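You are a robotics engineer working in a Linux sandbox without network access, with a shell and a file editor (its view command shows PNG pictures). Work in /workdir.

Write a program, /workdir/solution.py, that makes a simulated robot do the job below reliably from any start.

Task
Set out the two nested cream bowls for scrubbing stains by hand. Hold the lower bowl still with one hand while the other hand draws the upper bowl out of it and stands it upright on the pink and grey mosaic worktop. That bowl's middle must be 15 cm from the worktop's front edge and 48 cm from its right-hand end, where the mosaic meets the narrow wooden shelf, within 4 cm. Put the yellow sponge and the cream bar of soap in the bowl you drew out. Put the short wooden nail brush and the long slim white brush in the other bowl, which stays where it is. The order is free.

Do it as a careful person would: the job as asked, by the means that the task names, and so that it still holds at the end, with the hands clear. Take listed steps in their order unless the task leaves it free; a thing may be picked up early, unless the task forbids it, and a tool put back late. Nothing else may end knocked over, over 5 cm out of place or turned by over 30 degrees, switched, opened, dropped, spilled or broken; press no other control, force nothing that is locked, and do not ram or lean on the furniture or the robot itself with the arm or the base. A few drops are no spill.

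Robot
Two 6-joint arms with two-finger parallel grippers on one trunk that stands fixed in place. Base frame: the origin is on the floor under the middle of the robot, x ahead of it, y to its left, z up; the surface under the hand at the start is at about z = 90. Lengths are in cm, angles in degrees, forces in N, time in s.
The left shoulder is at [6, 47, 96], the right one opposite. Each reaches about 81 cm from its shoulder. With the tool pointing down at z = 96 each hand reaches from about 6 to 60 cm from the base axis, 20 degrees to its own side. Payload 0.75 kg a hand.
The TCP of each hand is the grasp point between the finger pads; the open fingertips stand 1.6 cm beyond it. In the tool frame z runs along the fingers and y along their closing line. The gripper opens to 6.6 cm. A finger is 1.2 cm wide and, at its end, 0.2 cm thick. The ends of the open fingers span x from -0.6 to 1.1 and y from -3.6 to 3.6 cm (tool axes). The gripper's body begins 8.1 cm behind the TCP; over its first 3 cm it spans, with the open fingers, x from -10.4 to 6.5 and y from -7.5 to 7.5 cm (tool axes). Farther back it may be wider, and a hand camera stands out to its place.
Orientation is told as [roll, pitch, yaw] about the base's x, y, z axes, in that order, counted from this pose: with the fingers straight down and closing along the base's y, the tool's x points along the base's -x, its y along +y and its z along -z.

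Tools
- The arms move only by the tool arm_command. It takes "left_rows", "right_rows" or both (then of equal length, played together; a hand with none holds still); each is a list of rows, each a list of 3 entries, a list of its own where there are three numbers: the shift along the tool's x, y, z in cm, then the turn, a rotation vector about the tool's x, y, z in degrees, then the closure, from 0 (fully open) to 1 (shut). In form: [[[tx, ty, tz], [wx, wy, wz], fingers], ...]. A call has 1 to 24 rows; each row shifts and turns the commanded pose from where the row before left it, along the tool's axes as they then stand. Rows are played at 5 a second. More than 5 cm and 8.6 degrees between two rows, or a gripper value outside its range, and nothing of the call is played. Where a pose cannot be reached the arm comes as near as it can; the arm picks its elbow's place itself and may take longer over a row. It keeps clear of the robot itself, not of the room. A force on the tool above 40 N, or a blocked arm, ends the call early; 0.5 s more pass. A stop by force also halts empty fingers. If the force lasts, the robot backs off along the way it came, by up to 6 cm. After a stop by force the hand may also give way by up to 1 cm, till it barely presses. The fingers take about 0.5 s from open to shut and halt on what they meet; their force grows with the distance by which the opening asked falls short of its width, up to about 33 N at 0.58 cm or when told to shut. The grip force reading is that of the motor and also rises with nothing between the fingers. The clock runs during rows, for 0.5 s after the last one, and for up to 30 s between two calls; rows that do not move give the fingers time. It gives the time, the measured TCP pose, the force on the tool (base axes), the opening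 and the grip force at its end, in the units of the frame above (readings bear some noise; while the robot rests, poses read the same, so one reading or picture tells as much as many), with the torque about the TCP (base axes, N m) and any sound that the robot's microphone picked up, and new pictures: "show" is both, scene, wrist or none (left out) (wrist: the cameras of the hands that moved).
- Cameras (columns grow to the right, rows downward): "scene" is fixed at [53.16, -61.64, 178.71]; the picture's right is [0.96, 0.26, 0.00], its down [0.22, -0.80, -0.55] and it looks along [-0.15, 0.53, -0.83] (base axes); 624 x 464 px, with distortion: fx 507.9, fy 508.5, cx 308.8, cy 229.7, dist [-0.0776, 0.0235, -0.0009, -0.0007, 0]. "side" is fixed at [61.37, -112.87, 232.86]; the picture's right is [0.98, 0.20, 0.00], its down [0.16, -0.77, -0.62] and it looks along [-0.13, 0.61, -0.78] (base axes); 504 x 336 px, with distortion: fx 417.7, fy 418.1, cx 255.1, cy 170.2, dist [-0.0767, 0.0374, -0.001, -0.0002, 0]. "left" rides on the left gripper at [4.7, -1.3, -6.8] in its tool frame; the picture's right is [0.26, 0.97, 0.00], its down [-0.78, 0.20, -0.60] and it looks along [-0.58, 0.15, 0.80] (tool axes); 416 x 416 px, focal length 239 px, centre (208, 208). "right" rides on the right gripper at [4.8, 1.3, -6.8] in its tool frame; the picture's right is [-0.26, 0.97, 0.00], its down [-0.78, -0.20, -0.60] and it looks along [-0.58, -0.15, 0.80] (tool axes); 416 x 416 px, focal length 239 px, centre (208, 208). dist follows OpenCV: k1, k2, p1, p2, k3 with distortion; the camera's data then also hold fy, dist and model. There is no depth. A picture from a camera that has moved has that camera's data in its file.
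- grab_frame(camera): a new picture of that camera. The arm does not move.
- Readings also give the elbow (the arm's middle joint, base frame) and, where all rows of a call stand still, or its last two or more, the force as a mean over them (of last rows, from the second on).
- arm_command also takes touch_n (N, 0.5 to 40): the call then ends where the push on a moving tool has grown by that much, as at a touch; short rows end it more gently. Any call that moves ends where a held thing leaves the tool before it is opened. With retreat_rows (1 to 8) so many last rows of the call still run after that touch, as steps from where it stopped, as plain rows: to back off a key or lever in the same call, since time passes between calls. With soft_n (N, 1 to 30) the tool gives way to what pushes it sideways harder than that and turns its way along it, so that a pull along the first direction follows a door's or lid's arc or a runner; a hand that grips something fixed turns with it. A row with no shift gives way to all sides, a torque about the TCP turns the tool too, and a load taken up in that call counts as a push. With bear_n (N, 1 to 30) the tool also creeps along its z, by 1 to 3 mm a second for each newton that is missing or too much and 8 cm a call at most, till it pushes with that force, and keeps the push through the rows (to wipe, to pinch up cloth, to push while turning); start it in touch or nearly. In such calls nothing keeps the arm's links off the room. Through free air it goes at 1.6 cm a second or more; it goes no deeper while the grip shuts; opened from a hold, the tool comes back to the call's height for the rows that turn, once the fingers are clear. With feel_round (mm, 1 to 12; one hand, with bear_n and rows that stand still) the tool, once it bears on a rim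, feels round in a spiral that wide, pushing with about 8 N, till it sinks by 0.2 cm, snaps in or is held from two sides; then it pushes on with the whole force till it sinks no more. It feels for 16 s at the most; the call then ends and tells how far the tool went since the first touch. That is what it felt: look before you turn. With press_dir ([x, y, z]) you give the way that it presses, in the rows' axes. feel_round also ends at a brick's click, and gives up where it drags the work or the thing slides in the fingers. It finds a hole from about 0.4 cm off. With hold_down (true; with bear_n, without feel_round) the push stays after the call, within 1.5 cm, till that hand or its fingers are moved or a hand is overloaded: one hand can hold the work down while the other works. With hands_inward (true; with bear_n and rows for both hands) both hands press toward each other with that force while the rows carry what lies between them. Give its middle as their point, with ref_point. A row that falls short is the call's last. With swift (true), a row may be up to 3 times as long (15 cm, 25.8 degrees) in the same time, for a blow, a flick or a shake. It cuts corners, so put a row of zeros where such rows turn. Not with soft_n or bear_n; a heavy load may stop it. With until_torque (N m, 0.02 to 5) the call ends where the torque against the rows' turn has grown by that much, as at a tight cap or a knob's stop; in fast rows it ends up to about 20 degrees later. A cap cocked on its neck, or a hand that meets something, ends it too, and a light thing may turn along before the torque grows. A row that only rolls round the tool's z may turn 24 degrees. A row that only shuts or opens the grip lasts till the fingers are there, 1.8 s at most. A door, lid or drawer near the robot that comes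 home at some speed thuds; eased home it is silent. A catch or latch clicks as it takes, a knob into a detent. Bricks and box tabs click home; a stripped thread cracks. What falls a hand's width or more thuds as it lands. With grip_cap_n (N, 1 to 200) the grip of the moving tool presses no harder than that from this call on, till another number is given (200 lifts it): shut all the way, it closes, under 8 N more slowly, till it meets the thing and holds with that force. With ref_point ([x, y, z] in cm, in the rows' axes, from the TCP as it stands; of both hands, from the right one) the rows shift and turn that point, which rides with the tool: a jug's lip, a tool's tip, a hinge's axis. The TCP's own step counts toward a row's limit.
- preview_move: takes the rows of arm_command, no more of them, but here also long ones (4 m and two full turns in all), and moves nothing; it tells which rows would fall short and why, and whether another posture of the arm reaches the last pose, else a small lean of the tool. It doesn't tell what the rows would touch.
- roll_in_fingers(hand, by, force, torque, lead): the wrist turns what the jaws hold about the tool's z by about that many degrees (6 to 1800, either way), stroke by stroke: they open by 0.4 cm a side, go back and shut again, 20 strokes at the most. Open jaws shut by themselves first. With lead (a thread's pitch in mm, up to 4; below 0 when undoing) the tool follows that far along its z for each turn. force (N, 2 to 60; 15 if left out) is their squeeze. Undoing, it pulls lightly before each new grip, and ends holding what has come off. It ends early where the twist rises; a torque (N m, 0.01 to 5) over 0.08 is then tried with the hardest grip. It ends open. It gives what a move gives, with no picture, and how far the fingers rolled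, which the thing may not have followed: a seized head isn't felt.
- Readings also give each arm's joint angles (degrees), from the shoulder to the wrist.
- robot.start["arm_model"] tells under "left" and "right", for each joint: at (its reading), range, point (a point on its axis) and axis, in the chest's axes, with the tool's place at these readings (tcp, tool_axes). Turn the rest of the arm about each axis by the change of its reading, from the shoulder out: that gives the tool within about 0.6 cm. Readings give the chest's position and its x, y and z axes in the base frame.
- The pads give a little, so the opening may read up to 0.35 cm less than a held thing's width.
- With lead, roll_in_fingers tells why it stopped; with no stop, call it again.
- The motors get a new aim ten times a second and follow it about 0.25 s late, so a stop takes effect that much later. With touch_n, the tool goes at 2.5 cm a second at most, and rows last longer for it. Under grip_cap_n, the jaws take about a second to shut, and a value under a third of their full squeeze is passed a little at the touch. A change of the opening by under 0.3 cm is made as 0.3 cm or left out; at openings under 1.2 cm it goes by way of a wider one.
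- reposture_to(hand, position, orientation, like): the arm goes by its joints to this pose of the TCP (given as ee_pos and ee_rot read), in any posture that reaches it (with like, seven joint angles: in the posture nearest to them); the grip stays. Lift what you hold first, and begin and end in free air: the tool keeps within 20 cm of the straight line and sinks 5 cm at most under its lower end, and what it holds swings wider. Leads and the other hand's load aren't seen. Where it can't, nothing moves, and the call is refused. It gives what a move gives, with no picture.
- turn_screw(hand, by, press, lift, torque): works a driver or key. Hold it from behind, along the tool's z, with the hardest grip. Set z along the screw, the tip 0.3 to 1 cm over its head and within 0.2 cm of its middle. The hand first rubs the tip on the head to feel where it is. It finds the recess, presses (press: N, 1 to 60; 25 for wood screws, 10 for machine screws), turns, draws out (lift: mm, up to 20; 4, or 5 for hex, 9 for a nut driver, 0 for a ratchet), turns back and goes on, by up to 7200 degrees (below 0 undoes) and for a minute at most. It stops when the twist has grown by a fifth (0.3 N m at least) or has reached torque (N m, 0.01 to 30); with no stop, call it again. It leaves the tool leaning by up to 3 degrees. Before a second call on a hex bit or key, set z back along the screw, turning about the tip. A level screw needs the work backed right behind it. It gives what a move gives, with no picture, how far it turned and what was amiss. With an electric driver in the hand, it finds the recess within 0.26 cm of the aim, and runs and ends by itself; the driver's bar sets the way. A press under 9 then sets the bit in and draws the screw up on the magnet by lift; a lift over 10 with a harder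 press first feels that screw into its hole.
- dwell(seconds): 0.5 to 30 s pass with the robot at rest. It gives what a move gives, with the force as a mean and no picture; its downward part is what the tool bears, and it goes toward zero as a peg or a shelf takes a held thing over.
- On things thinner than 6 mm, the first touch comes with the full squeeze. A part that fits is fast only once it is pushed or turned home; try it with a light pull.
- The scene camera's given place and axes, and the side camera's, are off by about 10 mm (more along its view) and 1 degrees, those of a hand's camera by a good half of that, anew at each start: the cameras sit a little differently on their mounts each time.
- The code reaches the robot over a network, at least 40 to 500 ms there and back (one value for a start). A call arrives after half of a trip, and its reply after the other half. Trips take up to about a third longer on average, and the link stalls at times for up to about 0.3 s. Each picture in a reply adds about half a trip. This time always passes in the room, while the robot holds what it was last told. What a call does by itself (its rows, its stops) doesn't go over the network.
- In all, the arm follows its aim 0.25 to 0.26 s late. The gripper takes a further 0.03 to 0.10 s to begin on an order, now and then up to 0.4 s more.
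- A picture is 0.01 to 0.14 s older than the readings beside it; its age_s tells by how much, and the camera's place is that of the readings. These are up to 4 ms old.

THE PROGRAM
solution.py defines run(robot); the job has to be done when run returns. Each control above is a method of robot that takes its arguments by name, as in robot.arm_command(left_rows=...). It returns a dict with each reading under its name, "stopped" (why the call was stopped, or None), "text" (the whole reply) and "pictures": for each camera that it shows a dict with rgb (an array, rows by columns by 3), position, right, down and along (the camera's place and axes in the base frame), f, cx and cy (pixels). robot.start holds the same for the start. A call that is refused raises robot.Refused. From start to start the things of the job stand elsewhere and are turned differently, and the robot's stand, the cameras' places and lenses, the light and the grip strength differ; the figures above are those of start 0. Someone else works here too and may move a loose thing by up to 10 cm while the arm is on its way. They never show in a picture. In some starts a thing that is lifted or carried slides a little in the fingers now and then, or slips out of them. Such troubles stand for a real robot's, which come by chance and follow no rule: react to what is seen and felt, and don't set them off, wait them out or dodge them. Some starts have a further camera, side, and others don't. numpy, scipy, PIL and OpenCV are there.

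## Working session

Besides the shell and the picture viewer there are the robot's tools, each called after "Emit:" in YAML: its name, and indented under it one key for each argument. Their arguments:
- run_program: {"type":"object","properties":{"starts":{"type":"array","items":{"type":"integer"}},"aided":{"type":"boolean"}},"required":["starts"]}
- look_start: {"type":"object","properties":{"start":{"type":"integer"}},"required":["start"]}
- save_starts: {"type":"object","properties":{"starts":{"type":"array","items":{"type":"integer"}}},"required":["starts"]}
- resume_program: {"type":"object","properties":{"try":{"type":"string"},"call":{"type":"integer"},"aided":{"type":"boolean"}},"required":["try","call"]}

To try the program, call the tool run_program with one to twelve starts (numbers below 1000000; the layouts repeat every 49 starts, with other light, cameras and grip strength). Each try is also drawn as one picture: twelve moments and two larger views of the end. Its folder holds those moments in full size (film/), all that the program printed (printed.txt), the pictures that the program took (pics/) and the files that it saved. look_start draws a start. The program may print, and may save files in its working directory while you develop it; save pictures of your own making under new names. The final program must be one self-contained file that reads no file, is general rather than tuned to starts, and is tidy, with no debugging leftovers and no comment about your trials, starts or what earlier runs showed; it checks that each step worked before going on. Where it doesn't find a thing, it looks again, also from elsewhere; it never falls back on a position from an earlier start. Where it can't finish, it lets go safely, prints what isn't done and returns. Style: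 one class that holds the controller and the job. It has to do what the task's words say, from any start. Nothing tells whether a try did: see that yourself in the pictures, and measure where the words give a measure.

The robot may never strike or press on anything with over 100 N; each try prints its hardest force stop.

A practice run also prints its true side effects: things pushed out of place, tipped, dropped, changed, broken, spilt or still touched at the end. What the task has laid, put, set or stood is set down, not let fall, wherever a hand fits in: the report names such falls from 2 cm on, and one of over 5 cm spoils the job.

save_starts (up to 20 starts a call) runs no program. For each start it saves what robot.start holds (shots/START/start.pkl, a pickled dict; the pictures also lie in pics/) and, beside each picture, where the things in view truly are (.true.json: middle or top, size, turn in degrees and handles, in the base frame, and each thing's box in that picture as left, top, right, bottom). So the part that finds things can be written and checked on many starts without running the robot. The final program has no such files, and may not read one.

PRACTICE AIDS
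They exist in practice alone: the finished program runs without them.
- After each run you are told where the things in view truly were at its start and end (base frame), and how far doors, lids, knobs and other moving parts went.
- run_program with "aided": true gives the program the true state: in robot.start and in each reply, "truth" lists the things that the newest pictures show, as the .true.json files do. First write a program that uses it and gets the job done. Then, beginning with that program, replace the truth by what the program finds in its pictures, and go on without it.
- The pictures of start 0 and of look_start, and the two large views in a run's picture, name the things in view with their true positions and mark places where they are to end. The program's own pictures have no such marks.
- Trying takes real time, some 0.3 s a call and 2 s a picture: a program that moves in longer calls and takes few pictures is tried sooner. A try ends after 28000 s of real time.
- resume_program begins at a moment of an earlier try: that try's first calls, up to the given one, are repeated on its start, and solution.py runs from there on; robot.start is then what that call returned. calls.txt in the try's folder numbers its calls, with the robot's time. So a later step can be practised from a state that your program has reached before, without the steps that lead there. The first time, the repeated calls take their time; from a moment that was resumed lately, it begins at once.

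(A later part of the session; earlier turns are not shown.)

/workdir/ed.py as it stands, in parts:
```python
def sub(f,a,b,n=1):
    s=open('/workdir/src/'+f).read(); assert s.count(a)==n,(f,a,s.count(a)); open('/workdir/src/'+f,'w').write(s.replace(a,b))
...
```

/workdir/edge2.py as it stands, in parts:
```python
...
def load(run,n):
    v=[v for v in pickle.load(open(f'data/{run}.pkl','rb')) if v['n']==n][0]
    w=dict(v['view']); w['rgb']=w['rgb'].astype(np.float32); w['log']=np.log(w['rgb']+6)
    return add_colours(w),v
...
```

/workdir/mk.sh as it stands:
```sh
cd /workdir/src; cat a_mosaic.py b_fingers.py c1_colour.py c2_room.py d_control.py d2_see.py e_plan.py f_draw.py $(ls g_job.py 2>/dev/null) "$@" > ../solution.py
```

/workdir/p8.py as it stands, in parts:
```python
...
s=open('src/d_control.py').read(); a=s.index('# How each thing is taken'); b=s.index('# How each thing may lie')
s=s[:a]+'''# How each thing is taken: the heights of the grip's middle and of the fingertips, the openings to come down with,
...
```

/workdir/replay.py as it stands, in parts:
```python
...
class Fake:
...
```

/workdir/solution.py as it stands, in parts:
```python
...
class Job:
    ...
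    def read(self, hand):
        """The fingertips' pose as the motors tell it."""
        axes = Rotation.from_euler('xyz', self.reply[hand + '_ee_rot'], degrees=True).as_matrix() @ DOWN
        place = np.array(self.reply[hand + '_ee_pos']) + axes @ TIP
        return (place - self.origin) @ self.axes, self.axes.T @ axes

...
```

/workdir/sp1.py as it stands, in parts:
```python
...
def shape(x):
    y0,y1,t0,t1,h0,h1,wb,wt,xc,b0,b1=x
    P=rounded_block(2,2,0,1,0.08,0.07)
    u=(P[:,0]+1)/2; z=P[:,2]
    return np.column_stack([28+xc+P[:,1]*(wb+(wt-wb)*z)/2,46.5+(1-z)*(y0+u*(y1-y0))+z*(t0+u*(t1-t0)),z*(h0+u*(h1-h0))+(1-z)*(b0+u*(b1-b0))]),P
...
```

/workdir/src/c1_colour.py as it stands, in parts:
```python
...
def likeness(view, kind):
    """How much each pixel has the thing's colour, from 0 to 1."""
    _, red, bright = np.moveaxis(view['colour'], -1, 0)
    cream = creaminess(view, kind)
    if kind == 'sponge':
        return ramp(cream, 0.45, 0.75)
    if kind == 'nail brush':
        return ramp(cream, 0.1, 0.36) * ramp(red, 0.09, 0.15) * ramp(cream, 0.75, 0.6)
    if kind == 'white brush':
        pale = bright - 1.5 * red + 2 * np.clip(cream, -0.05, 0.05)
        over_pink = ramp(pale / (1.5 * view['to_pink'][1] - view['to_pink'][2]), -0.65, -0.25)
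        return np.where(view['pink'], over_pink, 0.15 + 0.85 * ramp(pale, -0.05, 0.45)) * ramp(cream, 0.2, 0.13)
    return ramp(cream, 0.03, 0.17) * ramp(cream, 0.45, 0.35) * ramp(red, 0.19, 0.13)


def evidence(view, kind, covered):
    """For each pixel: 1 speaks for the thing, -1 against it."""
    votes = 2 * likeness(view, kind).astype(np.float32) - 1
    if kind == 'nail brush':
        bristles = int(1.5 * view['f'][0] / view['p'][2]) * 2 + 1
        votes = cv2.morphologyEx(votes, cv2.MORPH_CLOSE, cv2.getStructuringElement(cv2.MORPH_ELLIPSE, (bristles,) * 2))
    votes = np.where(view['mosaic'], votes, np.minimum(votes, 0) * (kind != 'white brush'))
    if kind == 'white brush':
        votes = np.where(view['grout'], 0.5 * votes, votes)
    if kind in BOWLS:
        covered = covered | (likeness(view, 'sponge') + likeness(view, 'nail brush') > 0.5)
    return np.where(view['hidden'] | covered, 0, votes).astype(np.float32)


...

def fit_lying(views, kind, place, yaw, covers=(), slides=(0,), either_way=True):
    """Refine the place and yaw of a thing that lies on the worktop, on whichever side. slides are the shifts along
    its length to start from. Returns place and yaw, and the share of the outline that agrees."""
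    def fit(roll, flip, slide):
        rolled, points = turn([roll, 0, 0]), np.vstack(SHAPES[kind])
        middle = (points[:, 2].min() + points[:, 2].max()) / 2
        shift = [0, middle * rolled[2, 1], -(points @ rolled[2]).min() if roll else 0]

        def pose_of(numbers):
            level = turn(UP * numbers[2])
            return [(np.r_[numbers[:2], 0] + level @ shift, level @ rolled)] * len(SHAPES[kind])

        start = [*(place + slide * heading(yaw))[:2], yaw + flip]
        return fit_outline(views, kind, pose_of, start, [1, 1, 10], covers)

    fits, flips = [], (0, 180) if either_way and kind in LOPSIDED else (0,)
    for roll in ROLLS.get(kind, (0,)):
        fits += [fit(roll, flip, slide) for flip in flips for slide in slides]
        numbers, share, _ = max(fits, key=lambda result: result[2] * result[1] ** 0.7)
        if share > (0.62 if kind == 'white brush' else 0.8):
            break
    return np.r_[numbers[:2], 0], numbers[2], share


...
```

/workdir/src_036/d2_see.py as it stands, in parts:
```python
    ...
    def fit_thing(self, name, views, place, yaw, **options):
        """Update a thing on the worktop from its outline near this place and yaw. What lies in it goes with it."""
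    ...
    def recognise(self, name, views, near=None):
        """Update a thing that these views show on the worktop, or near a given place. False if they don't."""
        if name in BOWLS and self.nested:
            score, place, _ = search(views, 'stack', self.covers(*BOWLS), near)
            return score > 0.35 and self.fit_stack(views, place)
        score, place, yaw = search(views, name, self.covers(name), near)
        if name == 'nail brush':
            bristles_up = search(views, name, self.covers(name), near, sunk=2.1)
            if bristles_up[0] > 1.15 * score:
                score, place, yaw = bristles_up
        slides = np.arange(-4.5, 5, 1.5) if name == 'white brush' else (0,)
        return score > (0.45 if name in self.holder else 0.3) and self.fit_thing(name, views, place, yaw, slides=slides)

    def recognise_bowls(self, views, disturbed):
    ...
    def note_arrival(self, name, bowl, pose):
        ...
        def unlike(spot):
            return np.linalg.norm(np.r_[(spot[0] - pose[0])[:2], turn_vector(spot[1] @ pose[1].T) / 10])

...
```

View /workdir/v/a.png

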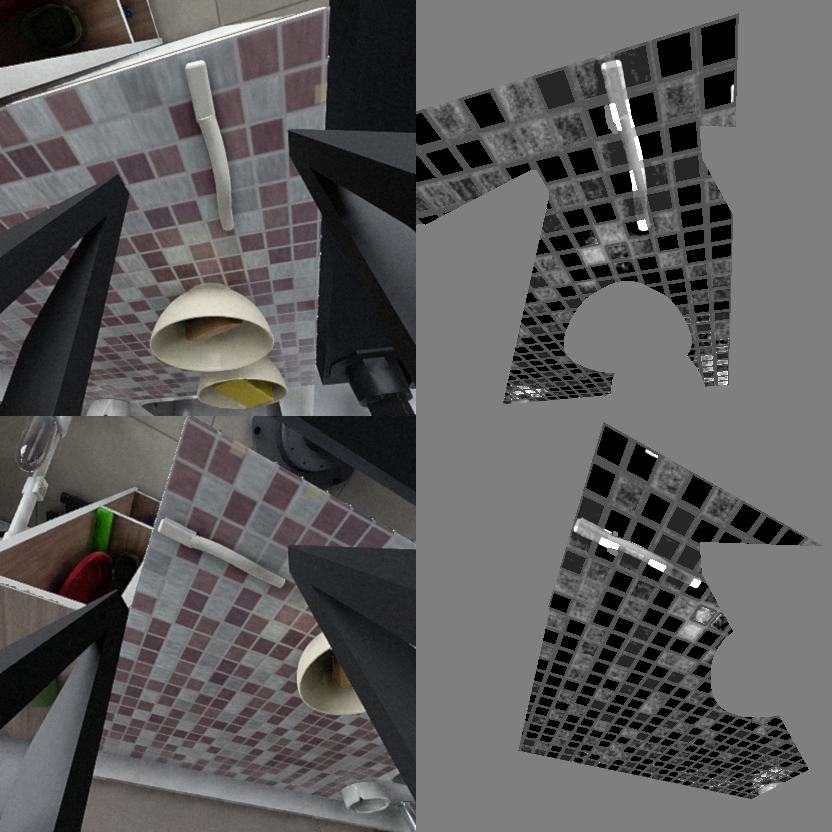

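```bash
cd /workdir && cat > ev9.py <<'E'
"""ev9.py RUN call kind: the evidence at a search"""
import pickle,sys,io,contextlib,os,numpy as np,cv2
from replay import Fake
np.set_printoptions(precision=2,suppress=True,linewidth=200)
run,call,K=sys.argv[1],int(sys.argv[2]),sys.argv[3]
L=pickle.load(open(f'runs/{run}/log.pkl','rb')); G={}; exec(open(f'runs/{run}/solution.py').read(),G)
F=Fake(L); old=G['search']; S={}
def se(views,kind,covers,*a,**k):
    if kind==K and F.i==call: S.update(views=views,covers=covers); raise SystemExit
    return old(views,kind,covers,*a,**k)
G['search']=se; os.chdir('/tmp')
try:
    with contextlib.redirect_stdout(io.StringIO()): G['run'](F)
except SystemExit: pass
os.chdir('/workdir'); pickle.dump(S,open('v/ev9.pkl','wb'))
views,covers=S['views'],S['covers']; ims=[]
for v in views:
    print(old([v],K,covers))
    e=G['evidence'](v,K,G['silhouette'](v,covers,2))
    a=np.vstack([v['rgb'][...,::-1].clip(0,255).astype(np.uint8),cv2.cvtColor((127+127*e).astype(np.uint8),cv2.COLOR_GRAY2BGR)])
    ims.append(cv2.resize(a,(int(a.shape[1]*760/a.shape[0]),760)))
cv2.imwrite('v/a.png',np.hstack(ims))
E
timeout 200 python ev9.py 033_start175 142 'upper bowl'
```

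```text
(0.3226141333580017, array([13.2, 48. ,  0. ]), 0)
(0.0, array([ 0. , 31.2,  0. ]), 0)
(0.0, array([16. , 29.6,  0. ]), 0)
(0.3491673469543457, array([13.6, 46.8,  0. ]), 0)
```

View /workdir/v/a.png

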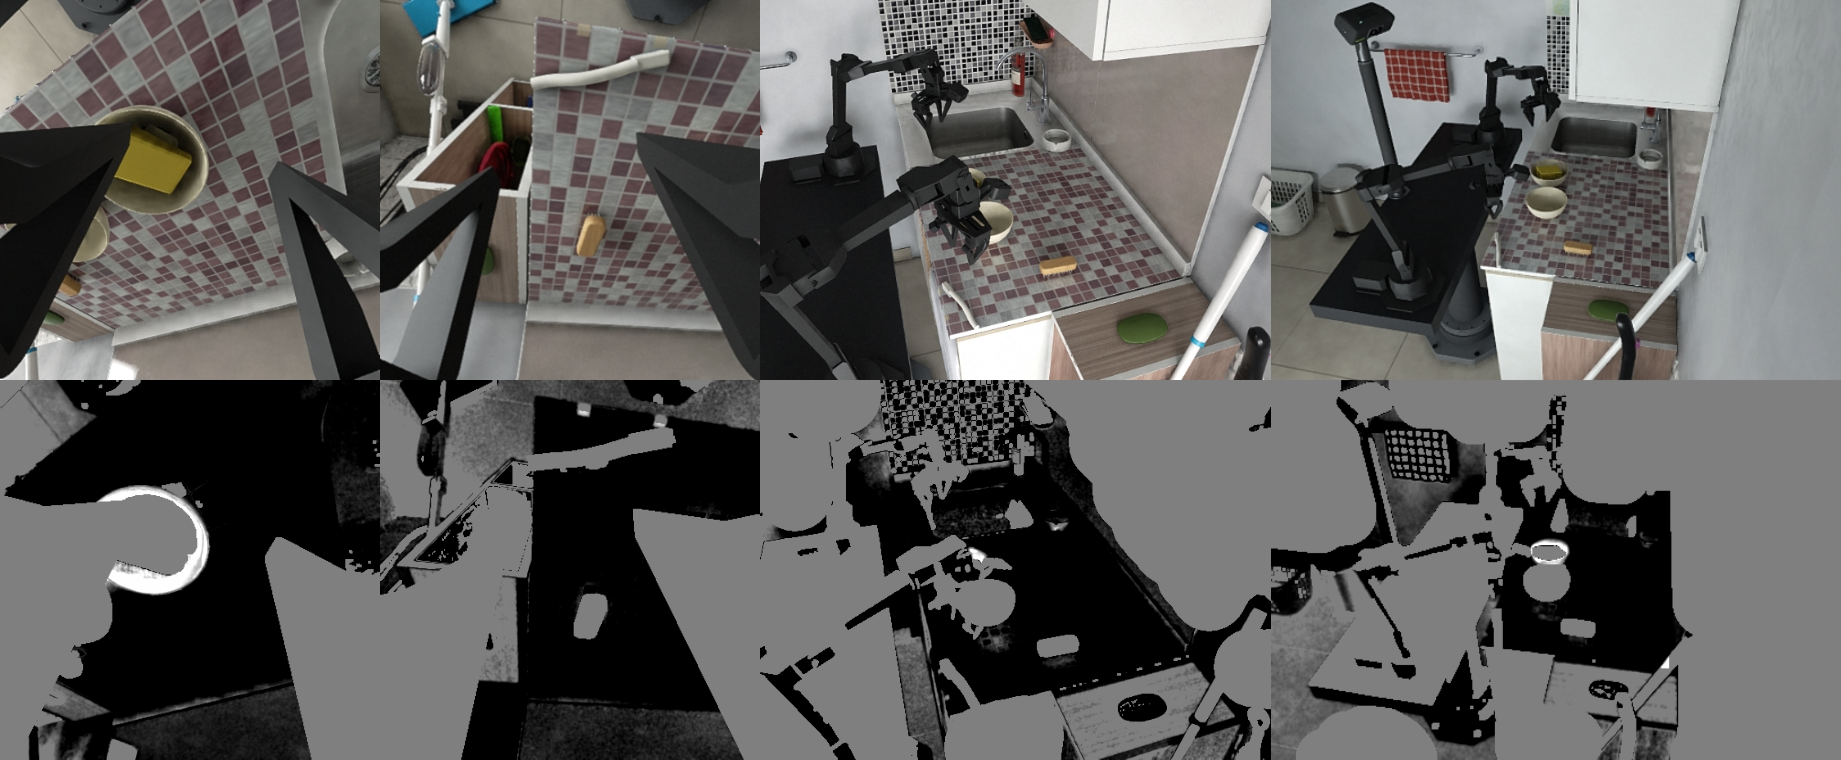

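```bash
cd /workdir && mkdir -p data/wbs && cat > mkwbs.py <<'E'
"""mkwbs.py RUN: keep the views of the white brush's first search and of its inspections"""
import pickle,sys,io,contextlib,os,numpy as np
from replay import Fake
run=sys.argv[1]
L=pickle.load(open(f'/workdir/runs/{run}/log.pkl','rb')); G={}; exec(open(f'/workdir/runs/{run}/solution.py').read(),G)
F=Fake(L); J=G['Job']; old=J.recognise; out=[]
def slim(v): return {k:(x.astype(np.uint8) if k=='rgb' else x.astype(np.float16) if k=='colour' else x) for k,x in v.items() if k!='log'}
def rec(s,name,views,near=None):
    keep=name=='white brush' and (not out or near is not None)
    if keep: d=dict(run=run,i=F.i,views=[slim(v) for v in views],near=near,covers=s.covers(name),T=G['truth'](s).get(name))
    r=old(s,name,views,near)
    if keep:
        d['old']=s.things.get(name) if r else None; out.append(d)
        if near is not None: raise SystemExit
    return r
J.recognise=rec; os.chdir('/tmp')
try:
    with contextlib.redirect_stdout(io.StringIO()): G['run'](F)
except BaseException as e: pass
pickle.dump(out,open(f'/workdir/data/wbs/{run}.pkl','wb'))
E
cd runs; ls -d 02[5689]_* 03[02346]_* | awk -F_start '!s[$2]++' > ../v/list.txt; cd ..; wc -l v/list.txt
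export OMP_NUM_THREADS=1 OPENBLAS_NUM_THREADS=1
nohup sh -c 'cat v/list.txt | xargs -P 2 -n 1 timeout 300 python mkwbs.py; touch v/done1' > v/mk.txt 2>&1 &
sleep 500; ls data/wbs | wc -l; free -m
```

```text
68 v/list.txt
21
               total        used        free      shared  buff/cache   available
Mem:            3984         740        2365          13        1126        3244
Swap:              0           0           0
```

```bash
cd /workdir && python - <<'E'
from ed import sub
sub('c1_colour.py','''    votes = np.where(view['mosaic'], votes, np.minimum(votes, 0) * (kind != 'white brush'))
    if kind == 'white brush':
        votes = np.where(view['grout'], 0.5 * votes, votes)
''','''    if kind == 'white brush':
        votes = np.where(view['mosaic'], np.where(view['grout'], 0.5 * votes, votes), -0.3)
    votes = np.where(view['mosaic'], votes, np.minimum(votes, 0))
''')
sub('d2_see.py','''        return score > (0.45 if name in self.holder else 0.3) and self.fit_thing(name, views, place, yaw, slides=slides)
''','''        least = 0.45 if name in self.holder else 0.1 if name in self.holder.values() else 0.27
        return score > least and self.fit_thing(name, views, place, yaw, slides=slides)
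''')
E
sh mk.sh; cp solution.py new_s.py
cat > evwb.py <<'E'
"""evwb.py SRC part [off]: the white brush's search and fit on the kept views"""
import pickle,sys,glob,numpy as np
src=open(sys.argv[1]).read(); part=int(sys.argv[2]); fit='nofit' not in sys.argv
if len(sys.argv)>3 and sys.argv[3]!='nofit': src=src.replace('votes, votes), -0.3)','votes, votes), %s)'%sys.argv[3])
N={}; exec(src,N)
for f in sorted(glob.glob('data/wbs/*.pkl'))[part::2]:
    for d in pickle.load(open(f,'rb')):
        if d['T'] is None: continue
        V=[{**v,'rgb':v['rgb'].astype(np.float32),'colour':v['colour'].astype(np.float32)} for v in d['views']]
        c,y,t=d['T']; h=N['heading'](y)
        def err(p,yaw): return '%5.1f %5.1f %4.0f'%((p-c)[:2]@h[:2],np.cross(h,p-c)[2],(yaw-y+90)%360-90)
        s,p,yaw=N['search'](V,'white brush',d['covers'],d['near']); line='%-13s %3d %d s %.2f %s'%(d['run'],d['i'],d['near'] is not None,s,err(p,yaw))
        if fit:
            p,yaw,sh=N['fit_lying'](V,'white brush',p,yaw,d['covers'],slides=np.arange(-4.5,5,1.5)); line+=' | f %.2f %s'%(sh,err(p,yaw))
        o=d['old']; print(line,'| old',err(o[0],N['turn_vector'](o[1])[2]) if o else None,flush=True)
E
sleep 560; ls data/wbs | wc -l
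```

```text
46
```

```bash
cd /workdir && for i in $(seq 56); do [ -f v/done1 ] && break; sleep 10; done; ls data/wbs | wc -l; ls v/done1; du -sh data/wbs
```

```text
68
v/done1
1.6G	data/wbs
```

```bash
cd /workdir && export OMP_NUM_THREADS=1 OPENBLAS_NUM_THREADS=1; (timeout 560 python evwb.py new_s.py 0 > v/e0.txt 2>&1 &); timeout 560 python evwb.py new_s.py 1 > v/e1.txt 2>&1; sleep 15; cat v/e0.txt v/e1.txt | sort > v/e.txt; wc -l v/e.txt; python - <<'E'
import numpy as np
R=[l.replace('|','').split() for l in open('/workdir/v/e.txt')]
for r,l in zip(R,open('/workdir/v/e.txt')):
    new=abs(float(r[10]))>0.7 or abs(float(r[12]))>5; old=r[14]=='None' or abs(float(r[14]))>0.7 or abs(float(r[16]))>5
    if new or old or float(r[4])<0.4 or abs(float(r[5]))>3: print(l,end='')
print(np.percentile([float(r[4]) for r in R],[0,5,50]))
E
```

```text
101 v/e.txt
026_start100   14 0 s 0.77  -0.2   0.1   -1 | f 0.76   0.1   0.2   -1 | old   5.7  -0.2  181
032_start154   12 0 s 0.53   0.2  -0.0   -3 | f 0.69   0.1   0.0   -1 | old   1.7   0.0   -0
032_start154  190 1 s 0.41   0.3  -0.2   -3 | f 0.72   0.0   0.0   -1 | old   1.3   0.0   -1
032_start155  180 1 s 0.84   0.6  -0.4    0 | f 0.61  -0.2  -0.0   -0 | old  -1.2   0.0  180
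032_start157  176 1 s 0.62   0.1  -0.1   -2 | f 0.72   0.0   0.1   -0 | old  -1.6  -0.0    0
033_start180   14 0 s 0.61   0.1  -0.1   -3 | f 0.79   0.2   0.0   -0 | old   5.5  -0.3  180
033_start180  179 1 s 0.42   0.4  -0.2    1 | f 0.78   0.7   0.0   -0 | old   5.4  -0.4  180
033_start181   12 0 s 0.83  -0.2  -0.1   -3 | f 0.65   0.6   0.1   -1 | old   1.2   0.1   -1
034_start127   14 0 s 1.00   0.1   0.5   -1 | f 0.71  -0.1   0.3   -1 | old   1.0   0.3   -1
034_start127  261 1 s 0.82  -1.0   0.5   -5 | f 0.72   1.1   0.3   -1 | old   1.1   0.3   -1
036_start200  259 1 s 1.07  -0.1  -0.2   -1 | f 0.73   0.8   0.0   -1 | old   0.8   0.0   -1
036_start203  183 1 s 0.32   0.6  -0.2    1 | f 0.83   0.1   0.0   -1 | old   0.1   0.0   -1
036_start209  181 1 s 0.85   0.7  -0.1   -2 | f 0.74   0.2   0.1   -1 | old  -3.6  -0.1  181
036_start215   12 0 s 0.64   0.5   0.2    1 | f 0.74   1.1   0.2   -1 | old   0.2   0.3   -1
[0.32 0.53 0.99]
```

```bash
cd /workdir && sh mk.sh x_dev.py && python -c "import ast;ast.parse(open('solution.py').read())"
```

```text
(no output)
```

Emit:
run_program:
  starts: [209,180,175,227,228,229,230,231,232,233,234,235]
  aided: true

```text
start 209: the program ran to its end; ended at 325 s after 217 calls; force stops 0; side effects: none; picture: runs/037_start209/film.png
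truly, at the start (base frame, cm): cereal bowl middle [37.0, -6.0, 93.4], turned -90.0 degrees; cereal bowl middle [37.0, -6.0, 95.9], turned -108.0 degrees; mosaic worktop top [49.0, -1.0, 90.0], turned -90.0 degrees; nail brush middle [55.5, -16.6, 91.7], turned 27.0 degrees; stain brush middle [34.4, -28.4, 91.3], turned -32.0 degrees; sponge middle [51.0, 11.5, 91.4]; soap bar middle [29.4, 28.7, 91.0], turned -137.0 degrees
truly, at the end (base frame, cm): cereal bowl middle [37.0, -5.8, 93.4], turned -90.0 degrees; cereal bowl middle [36.4, 13.9, 93.4], turned -110.0 degrees; mosaic worktop top [49.0, -1.0, 90.0], turned -90.0 degrees; nail brush middle [37.5, -5.8, 93.6], turned 89.0 degrees; stain brush middle [35.9, -8.9, 96.1], turned 16.0 degrees; sponge middle [36.2, 14.5, 95.2]; soap bar middle [36.5, 13.8, 92.8], turned -150.0 degrees

start 180: the program ran to its end; ended at 363 s after 247 calls; force stops 0; side effects: none; picture: runs/037_start180/film.png
truly, at the start (base frame, cm): cereal bowl middle [38.2, -6.0, 93.4], turned -90.0 degrees; cereal bowl middle [38.2, -6.0, 95.9], turned -108.0 degrees; mosaic worktop top [49.0, -1.0, 90.0], turned -90.0 degrees; nail brush middle [53.2, -22.3, 91.7], turned 163.0 degrees; stain brush middle [32.3, -26.5, 91.3], turned 177.0 degrees; sponge middle [51.0, 11.5, 91.4]; soap bar middle [36.0, 27.9, 91.0], turned 157.0 degrees; tap spout middle [70.5, 54.1, 114.8], turned to 0.0 degrees (shut 0.0, open 40.0)
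truly, at the end (base frame, cm): cereal bowl middle [38.0, -5.5, 93.4], turned -90.0 degrees; cereal bowl middle [37.0, 12.9, 93.4], turned -108.0 degrees; mosaic worktop top [49.0, -1.0, 90.0], turned -90.0 degrees; nail brush middle [38.4, -5.8, 93.6], turned -121.0 degrees; stain brush middle [37.7, -1.4, 95.7], turned 146.0 degrees; sponge middle [36.3, 13.0, 95.2]; soap bar middle [37.0, 12.8, 92.8], turned 89.0 degrees
truly, parts that move: tap spout turns from 0 (shut) to 40 (open) degrees: 0 at the start, 0 to 0 on the way, 0 at the end

start 175: the program ran to its end; ended at 387 s after 270 calls; force stops 0; side effects: none; picture: runs/037_start175/film.png
truly, at the start (base frame, cm): cereal bowl middle [44.0, -11.0, 93.4], turned -90.0 degrees; cereal bowl middle [44.0, -11.0, 95.9], turned -108.0 degrees; mosaic worktop top [54.0, -6.0, 90.0], turned -90.0 degrees; nail brush middle [58.3, -28.6, 91.7], turned -3.0 degrees; stain brush middle [31.9, -32.7, 91.3], turned 18.0 degrees; sponge middle [56.0, 6.5, 91.4]; soap bar middle [50.8, 21.8, 91.0], turned -82.0 degrees
truly, at the end (base frame, cm): cereal bowl middle [44.4, -10.7, 93.4], turned -91.0 degrees; cereal bowl middle [41.7, 8.5, 93.4], turned -108.0 degrees; mosaic worktop top [54.0, -6.0, 90.0], turned -90.0 degrees; nail brush middle [44.8, -11.0, 93.6], turned 45.0 degrees; stain brush middle [45.9, -8.8, 96.2], turned 104.0 degrees; sponge middle [41.5, 8.3, 96.8]; soap bar middle [41.7, 8.5, 92.8], turned -150.0 degrees
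truly, parts that move: tap lever turns from 0 (shut) to 90 (open) degrees: 0 at the start, 0 to 0 on the way, 0 at the end; tap spout turns from 0 (shut) to 40 (open) degrees: 0 at the start, 0 to 0 on the way, 0 at the end

start 227: the program ran to its end; ended at 360 s after 220 calls; force stops 0; side effects: none; picture: runs/037_start227/film.png
truly, at the start (base frame, cm): cereal bowl middle [41.0, -6.0, 93.4], turned -90.0 degrees; cereal bowl middle [41.0, -6.0, 95.9], turned -108.0 degrees; mosaic worktop top [49.0, -1.0, 90.0], turned -90.0 degrees; nail brush middle [53.7, -21.4, 91.7], turned -178.0 degrees; stain brush middle [25.8, -20.1, 91.3], turned 24.0 degrees; sponge middle [51.0, 11.5, 91.4]; soap bar middle [46.5, 29.4, 91.0], turned 158.0 degrees
truly, at the end (base frame, cm): cereal bowl middle [41.2, -5.7, 93.4], turned -91.0 degrees; cereal bowl middle [36.5, 13.0, 93.4], turned -107.0 degrees; mosaic worktop top [49.0, -1.0, 90.0], turned -90.0 degrees; nail brush middle [41.6, -6.1, 93.6], turned -151.0 degrees; stain brush middle [43.0, -4.2, 96.4], turned 74.0 degrees; sponge middle [36.3, 12.5, 95.3]; soap bar middle [36.5, 12.9, 92.8], turned 30.0 degrees
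truly, parts that move: tap lever turns from 0 (shut) to 90 (open) degrees: 0 at the start, 0 to 0 on the way, 0 at the end; tap spout turns from 0 (shut) to 40 (open) degrees: 0 at the start, 0 to 0 on the way, 0 at the end

start 228: the program ran to its end; ended at 371 s after 248 calls; force stops 0; side effects: none; picture: runs/037_start228/film.png
truly, at the start (base frame, cm): cereal bowl middle [36.7, -1.0, 93.4], turned -90.0 degrees; cereal bowl middle [36.7, -1.0, 95.9], turned -108.0 degrees; mosaic worktop top [49.0, 4.0, 90.0], turned -90.0 degrees; nail brush middle [52.5, -9.4, 91.7], turned -91.0 degrees; stain brush middle [32.4, -24.1, 91.3], turned 130.0 degrees; sponge middle [51.0, 16.5, 91.4]; soap bar middle [36.5, 33.7, 91.0], turned -175.0 degrees; detergent drawer middle [35.0, 18.2, 77.9], slid to 0.0 (shut 0.0, open 15.0)
truly, at the end (base frame, cm): cereal bowl middle [36.6, -1.0, 93.4], turned -89.0 degrees; cereal bowl middle [36.5, 18.8, 93.4], turned -108.0 degrees; mosaic worktop top [49.0, 4.0, 90.0], turned -90.0 degrees; nail brush middle [36.4, -1.4, 93.5], turned -163.0 degrees; stain brush middle [39.2, 2.4, 95.9], turned 106.0 degrees; sponge middle [36.6, 19.4, 95.3]; soap bar middle [36.5, 18.7, 92.8], turned 15.0 degrees; detergent drawer middle [35.0, 18.2, 77.9], slid to 0.0 (shut 0.0, open 15.0)
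truly, parts that move: detergent drawer slides from 0 (shut) to 150 (open) mm: 0 at the start, 0 to 0 on the way, 0 at the end; tap lever turns from 0 (shut) to 90 (open) degrees: 0 at the start, 0 to 0 on the way, 0 at the end

start 229: the program ran to its end; ended at 444 s after 295 calls; force stops 0; side effects: none; picture: runs/037_start229/film.png
truly, at the start (base frame, cm): cereal bowl middle [38.2, -6.0, 93.4], turned -90.0 degrees; cereal bowl middle [38.2, -6.0, 95.9], turned -108.0 degrees; mosaic worktop top [49.0, -1.0, 90.0], turned -90.0 degrees; nail brush middle [53.2, -22.3, 91.7], turned 163.0 degrees; stain brush middle [32.3, -26.5, 91.3], turned 177.0 degrees; sponge middle [51.0, 11.5, 91.4]; soap bar middle [36.0, 27.9, 91.0], turned 157.0 degrees; tap spout middle [70.5, 54.1, 114.8], turned to 0.0 degrees (shut 0.0, open 40.0)
truly, at the end (base frame, cm): cereal bowl middle [38.0, -5.8, 93.4], turned -90.0 degrees; cereal bowl middle [36.8, 14.0, 93.4], turned -104.0 degrees; mosaic worktop top [49.0, -1.0, 90.0], turned -90.0 degrees; nail brush middle [38.1, -6.3, 93.6], turned -165.0 degrees; stain brush middle [41.6, -2.0, 95.9], turned 106.0 degrees; sponge middle [35.9, 14.2, 95.2]; soap bar middle [36.9, 14.0, 92.8], turned -85.0 degrees; soap box lid middle [65.5, -46.2, 90.4], turned -90.0 degrees
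truly, parts that move: tap spout turns from 0 (shut) to 40 (open) degrees: 0 at the start, 0 to 0 on the way, 0 at the end; tap lever turns from 0 (shut) to 90 (open) degrees: 0 at the start, 0 to 0 on the way, 0 at the end
Looking again: there is no way to take the white brush
Looking again: there is no way to take the white brush
Not done: the white brush is not in the lower bowl

start 230: the program ran to its end; ended at 297 s after 215 calls; force stops 0; side effects: none; picture: runs/037_start230/film.png
truly, at the start (base frame, cm): cereal bowl middle [37.5, -6.0, 93.4], turned -90.0 degrees; cereal bowl middle [37.5, -6.0, 95.9], turned -108.0 degrees; mosaic worktop top [49.0, -1.0, 90.0], turned -90.0 degrees; nail brush middle [47.7, -27.0, 91.7], turned -165.0 degrees; stain brush middle [31.2, -32.8, 91.3], turned -75.0 degrees; sponge middle [51.0, 11.5, 91.4]; soap bar middle [39.6, 29.5, 91.0], turned -26.0 degrees; detergent drawer middle [35.0, 13.2, 77.9], slid to 0.0 (shut 0.0, open 15.0)
truly, at the end (base frame, cm): cereal bowl middle [37.5, -5.7, 93.4], turned -90.0 degrees; cereal bowl middle [36.2, 13.7, 93.4], turned -108.0 degrees; mosaic worktop top [49.0, -1.0, 90.0], turned -90.0 degrees; nail brush middle [37.7, -6.3, 93.6], turned -166.0 degrees; stain brush middle [34.1, -6.2, 96.0], turned -25.0 degrees; sponge middle [36.5, 13.9, 95.2]; soap bar middle [36.2, 13.5, 92.8], turned -89.0 degrees; detergent drawer middle [35.0, 13.2, 77.9], slid to 0.0 (shut 0.0, open 15.0)
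truly, parts that move: detergent drawer slides from 0 (shut) to 150 (open) mm: 0 at the start, 0 to 0 on the way, 0 at the end; tap lever turns from 0 (shut) to 90 (open) degrees: 0 at the start, 0 to 0 on the way, 0 at the end; tap spout turns from 0 (shut) to 40 (open) degrees: 0 at the start, 0 to 0 on the way, 0 at the end

start 231: the program ran to its end; ended at 338 s after 232 calls; force stops 0; side effects: none; picture: runs/037_start231/film.png
truly, at the start (base frame, cm): cereal bowl middle [39.2, -1.0, 93.4], turned -90.0 degrees; cereal bowl middle [39.2, -1.0, 95.9], turned -108.0 degrees; mosaic worktop top [49.0, 4.0, 90.0], turned -90.0 degrees; nail brush middle [53.1, -16.4, 91.7], turned 96.0 degrees; stain brush middle [44.7, -26.7, 91.3], turned 90.0 degrees; sponge middle [51.0, 16.5, 91.4]; soap bar middle [36.3, 34.2, 91.0], turned 158.0 degrees; soap box lid middle [65.5, -41.2, 90.4], turned -90.0 degrees
truly, at the end (base frame, cm): cereal bowl middle [39.6, -0.8, 93.4], turned -96.0 degrees; cereal bowl middle [36.1, 18.1, 93.4], turned -112.0 degrees; mosaic worktop top [49.0, 4.0, 90.0], turned -90.0 degrees; nail brush middle [39.8, -1.0, 93.5], turned 47.0 degrees; stain brush middle [40.9, 0.8, 96.5], turned 83.0 degrees; sponge middle [37.0, 18.6, 95.2]; soap bar middle [36.0, 18.0, 92.8], turned 105.0 degrees
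truly, parts that move: tap lever turns from 0 (shut) to 90 (open) degrees: 0 at the start, 0 to 0 on the way, 0 at the end; tap spout turns from 0 (shut) to 40 (open) degrees: 0 at the start, 0 to 0 on the way, 0 at the end; worktop light switch turns from 0 (shut) to 12 (open) degrees: 0 at the start, 0 to 0 on the way, 0 at the end

start 232: the program ran to its end; ended at 313 s after 222 calls; force stops 0; side effects: none; picture: runs/037_start232/film.png
truly, at the start (base frame, cm): cereal bowl middle [38.9, -11.0, 93.4], turned -90.0 degrees; cereal bowl middle [38.9, -11.0, 95.9], turned -108.0 degrees; mosaic worktop top [49.0, -6.0, 90.0], turned -90.0 degrees; nail brush middle [38.1, -36.5, 91.7], turned 180.0 degrees; stain brush middle [46.3, -27.9, 91.3], turned -98.0 degrees; sponge middle [51.0, 6.5, 91.4]; soap bar middle [32.8, 24.0, 91.0], turned -71.0 degrees; tap spout middle [70.5, 49.1, 114.8], turned to 0.0 degrees (shut 0.0, open 40.0)
truly, at the end (base frame, cm): cereal bowl middle [38.9, -10.6, 93.4], turned -86.0 degrees; cereal bowl middle [36.7, 8.4, 93.4], turned -105.0 degrees; mosaic worktop top [49.0, -6.0, 90.0], turned -90.0 degrees; nail brush middle [39.1, -11.3, 93.6], turned -179.0 degrees; stain brush middle [35.5, -9.5, 96.0], turned -72.0 degrees; sponge middle [36.0, 8.5, 95.2]; soap bar middle [36.7, 8.2, 92.8], turned -75.0 degrees; soap box lid middle [65.5, -51.2, 90.4], turned -90.0 degrees
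truly, parts that move: tap spout turns from 0 (shut) to 40 (open) degrees: 0 at the start, 0 to 0 on the way, 0 at the end; tap lever turns from 0 (shut) to 90 (open) degrees: 0 at the start, 0 to 0 on the way, 0 at the end

start 233: the program ran to its end; ended at 395 s after 223 calls; force stops 0; side effects: none; picture: runs/037_start233/film.png
truly, at the start (base frame, cm): cereal bowl middle [41.6, -1.0, 93.4], turned -90.0 degrees; cereal bowl middle [41.6, -1.0, 95.9], turned -108.0 degrees; mosaic worktop top [54.0, 4.0, 90.0], turned -90.0 degrees; nail brush middle [55.8, -9.2, 91.7], turned -82.0 degrees; stain brush middle [43.0, -20.3, 91.3], turned 155.0 degrees; sponge middle [56.0, 16.5, 91.4]; soap bar middle [44.0, 34.8, 91.0], turned 40.0 degrees
truly, at the end (base frame, cm): cereal bowl middle [41.8, -0.7, 93.4], turned -98.0 degrees; cereal bowl middle [41.3, 18.3, 93.4], turned -113.0 degrees; mosaic worktop top [54.0, 4.0, 90.0], turned -90.0 degrees; nail brush middle [41.6, -1.7, 93.6], turned -139.0 degrees; stain brush middle [43.6, 2.7, 95.8], turned 119.0 degrees; sponge middle [41.6, 18.6, 95.2]; soap bar middle [41.4, 18.3, 92.8], turned 106.0 degrees
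truly, parts that move: tap lever turns from 0 (shut) to 90 (open) degrees: 0 at the start, 0 to 0 on the way, 0 at the end; tap spout turns from 0 (shut) to 40 (open) degrees: 0 at the start, 0 to 0 on the way, 0 at the end

start 234: the program ran to its end; ended at 301 s after 207 calls; force stops 0; side effects: none; picture: runs/037_start234/film.png
truly, at the start (base frame, cm): cereal bowl middle [37.8, -6.0, 93.4], turned -90.0 degrees; cereal bowl middle [37.8, -6.0, 95.9], turned -108.0 degrees; mosaic worktop top [49.0, -1.0, 90.0], turned -90.0 degrees; nail brush middle [39.9, -29.4, 91.7], turned 109.0 degrees; stain brush middle [28.9, -25.3, 91.3], turned -138.0 degrees; sponge middle [51.0, 11.5, 91.4]; soap bar middle [39.4, 28.5, 91.0], turned 65.0 degrees
truly, at the end (base frame, cm): cereal bowl middle [37.5, -5.7, 93.4], turned -92.0 degrees; cereal bowl middle [36.5, 13.8, 93.4], turned -108.0 degrees; mosaic worktop top [49.0, -1.0, 90.0], turned -90.0 degrees; nail brush middle [37.1, -6.3, 93.6], turned -3.0 degrees; stain brush middle [40.7, -3.3, 96.0], turned 93.0 degrees; sponge middle [35.9, 14.0, 95.3]; soap bar middle [36.5, 13.8, 92.8], turned 105.0 degrees
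truly, parts that move: tap lever turns from 0 (shut) to 90 (open) degrees: 0 at the start, 0 to 0 on the way, 0 at the end; tap spout turns from 0 (shut) to 40 (open) degrees: 0 at the start, 0 to 0 on the way, 0 at the end

start 235: the program ran to its end; ended at 365 s after 226 calls; force stops 0; side effects: none; picture: runs/037_start235/film.png
truly, at the start (base frame, cm): cereal bowl middle [46.0, -1.0, 93.4], turned -90.0 degrees; cereal bowl middle [46.0, -1.0, 95.9], turned -108.0 degrees; mosaic worktop top [54.0, 4.0, 90.0], turned -90.0 degrees; nail brush middle [57.3, -24.5, 91.7], turned -68.0 degrees; stain brush middle [38.3, -22.8, 91.3], turned 28.0 degrees; sponge middle [56.0, 16.5, 91.4]; soap bar middle [43.7, 33.3, 91.0], turned -27.0 degrees
truly, at the end (base frame, cm): cereal bowl middle [46.2, -0.6, 93.4], turned -91.0 degrees; cereal bowl middle [41.7, 18.4, 93.4], turned -104.0 degrees; mosaic worktop top [54.0, 4.0, 90.0], turned -90.0 degrees; nail brush middle [46.4, -1.2, 93.6], turned -137.0 degrees; stain brush middle [46.8, 3.3, 95.8], turned 131.0 degrees; sponge middle [41.8, 18.5, 95.3]; soap bar middle [41.7, 18.3, 92.8], turned -74.0 degrees
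truly, parts that move: tap lever turns from 0 (shut) to 90 (open) degrees: 0 at the start, 0 to 0 on the way, 0 at the end; tap spout turns from 0 (shut) to 40 (open) degrees: 0 at the start, 0 to 0 on the way, 0 at the end; worktop light switch turns from 0 (shut) to 12 (open) degrees: 0 at the start, 0 to 0 on the way, 0 at the end; ceiling light switch turns from 0 (shut) to 12 (open) degrees: 0 at the start, 0 to 0 on the way, 0 at the end
```

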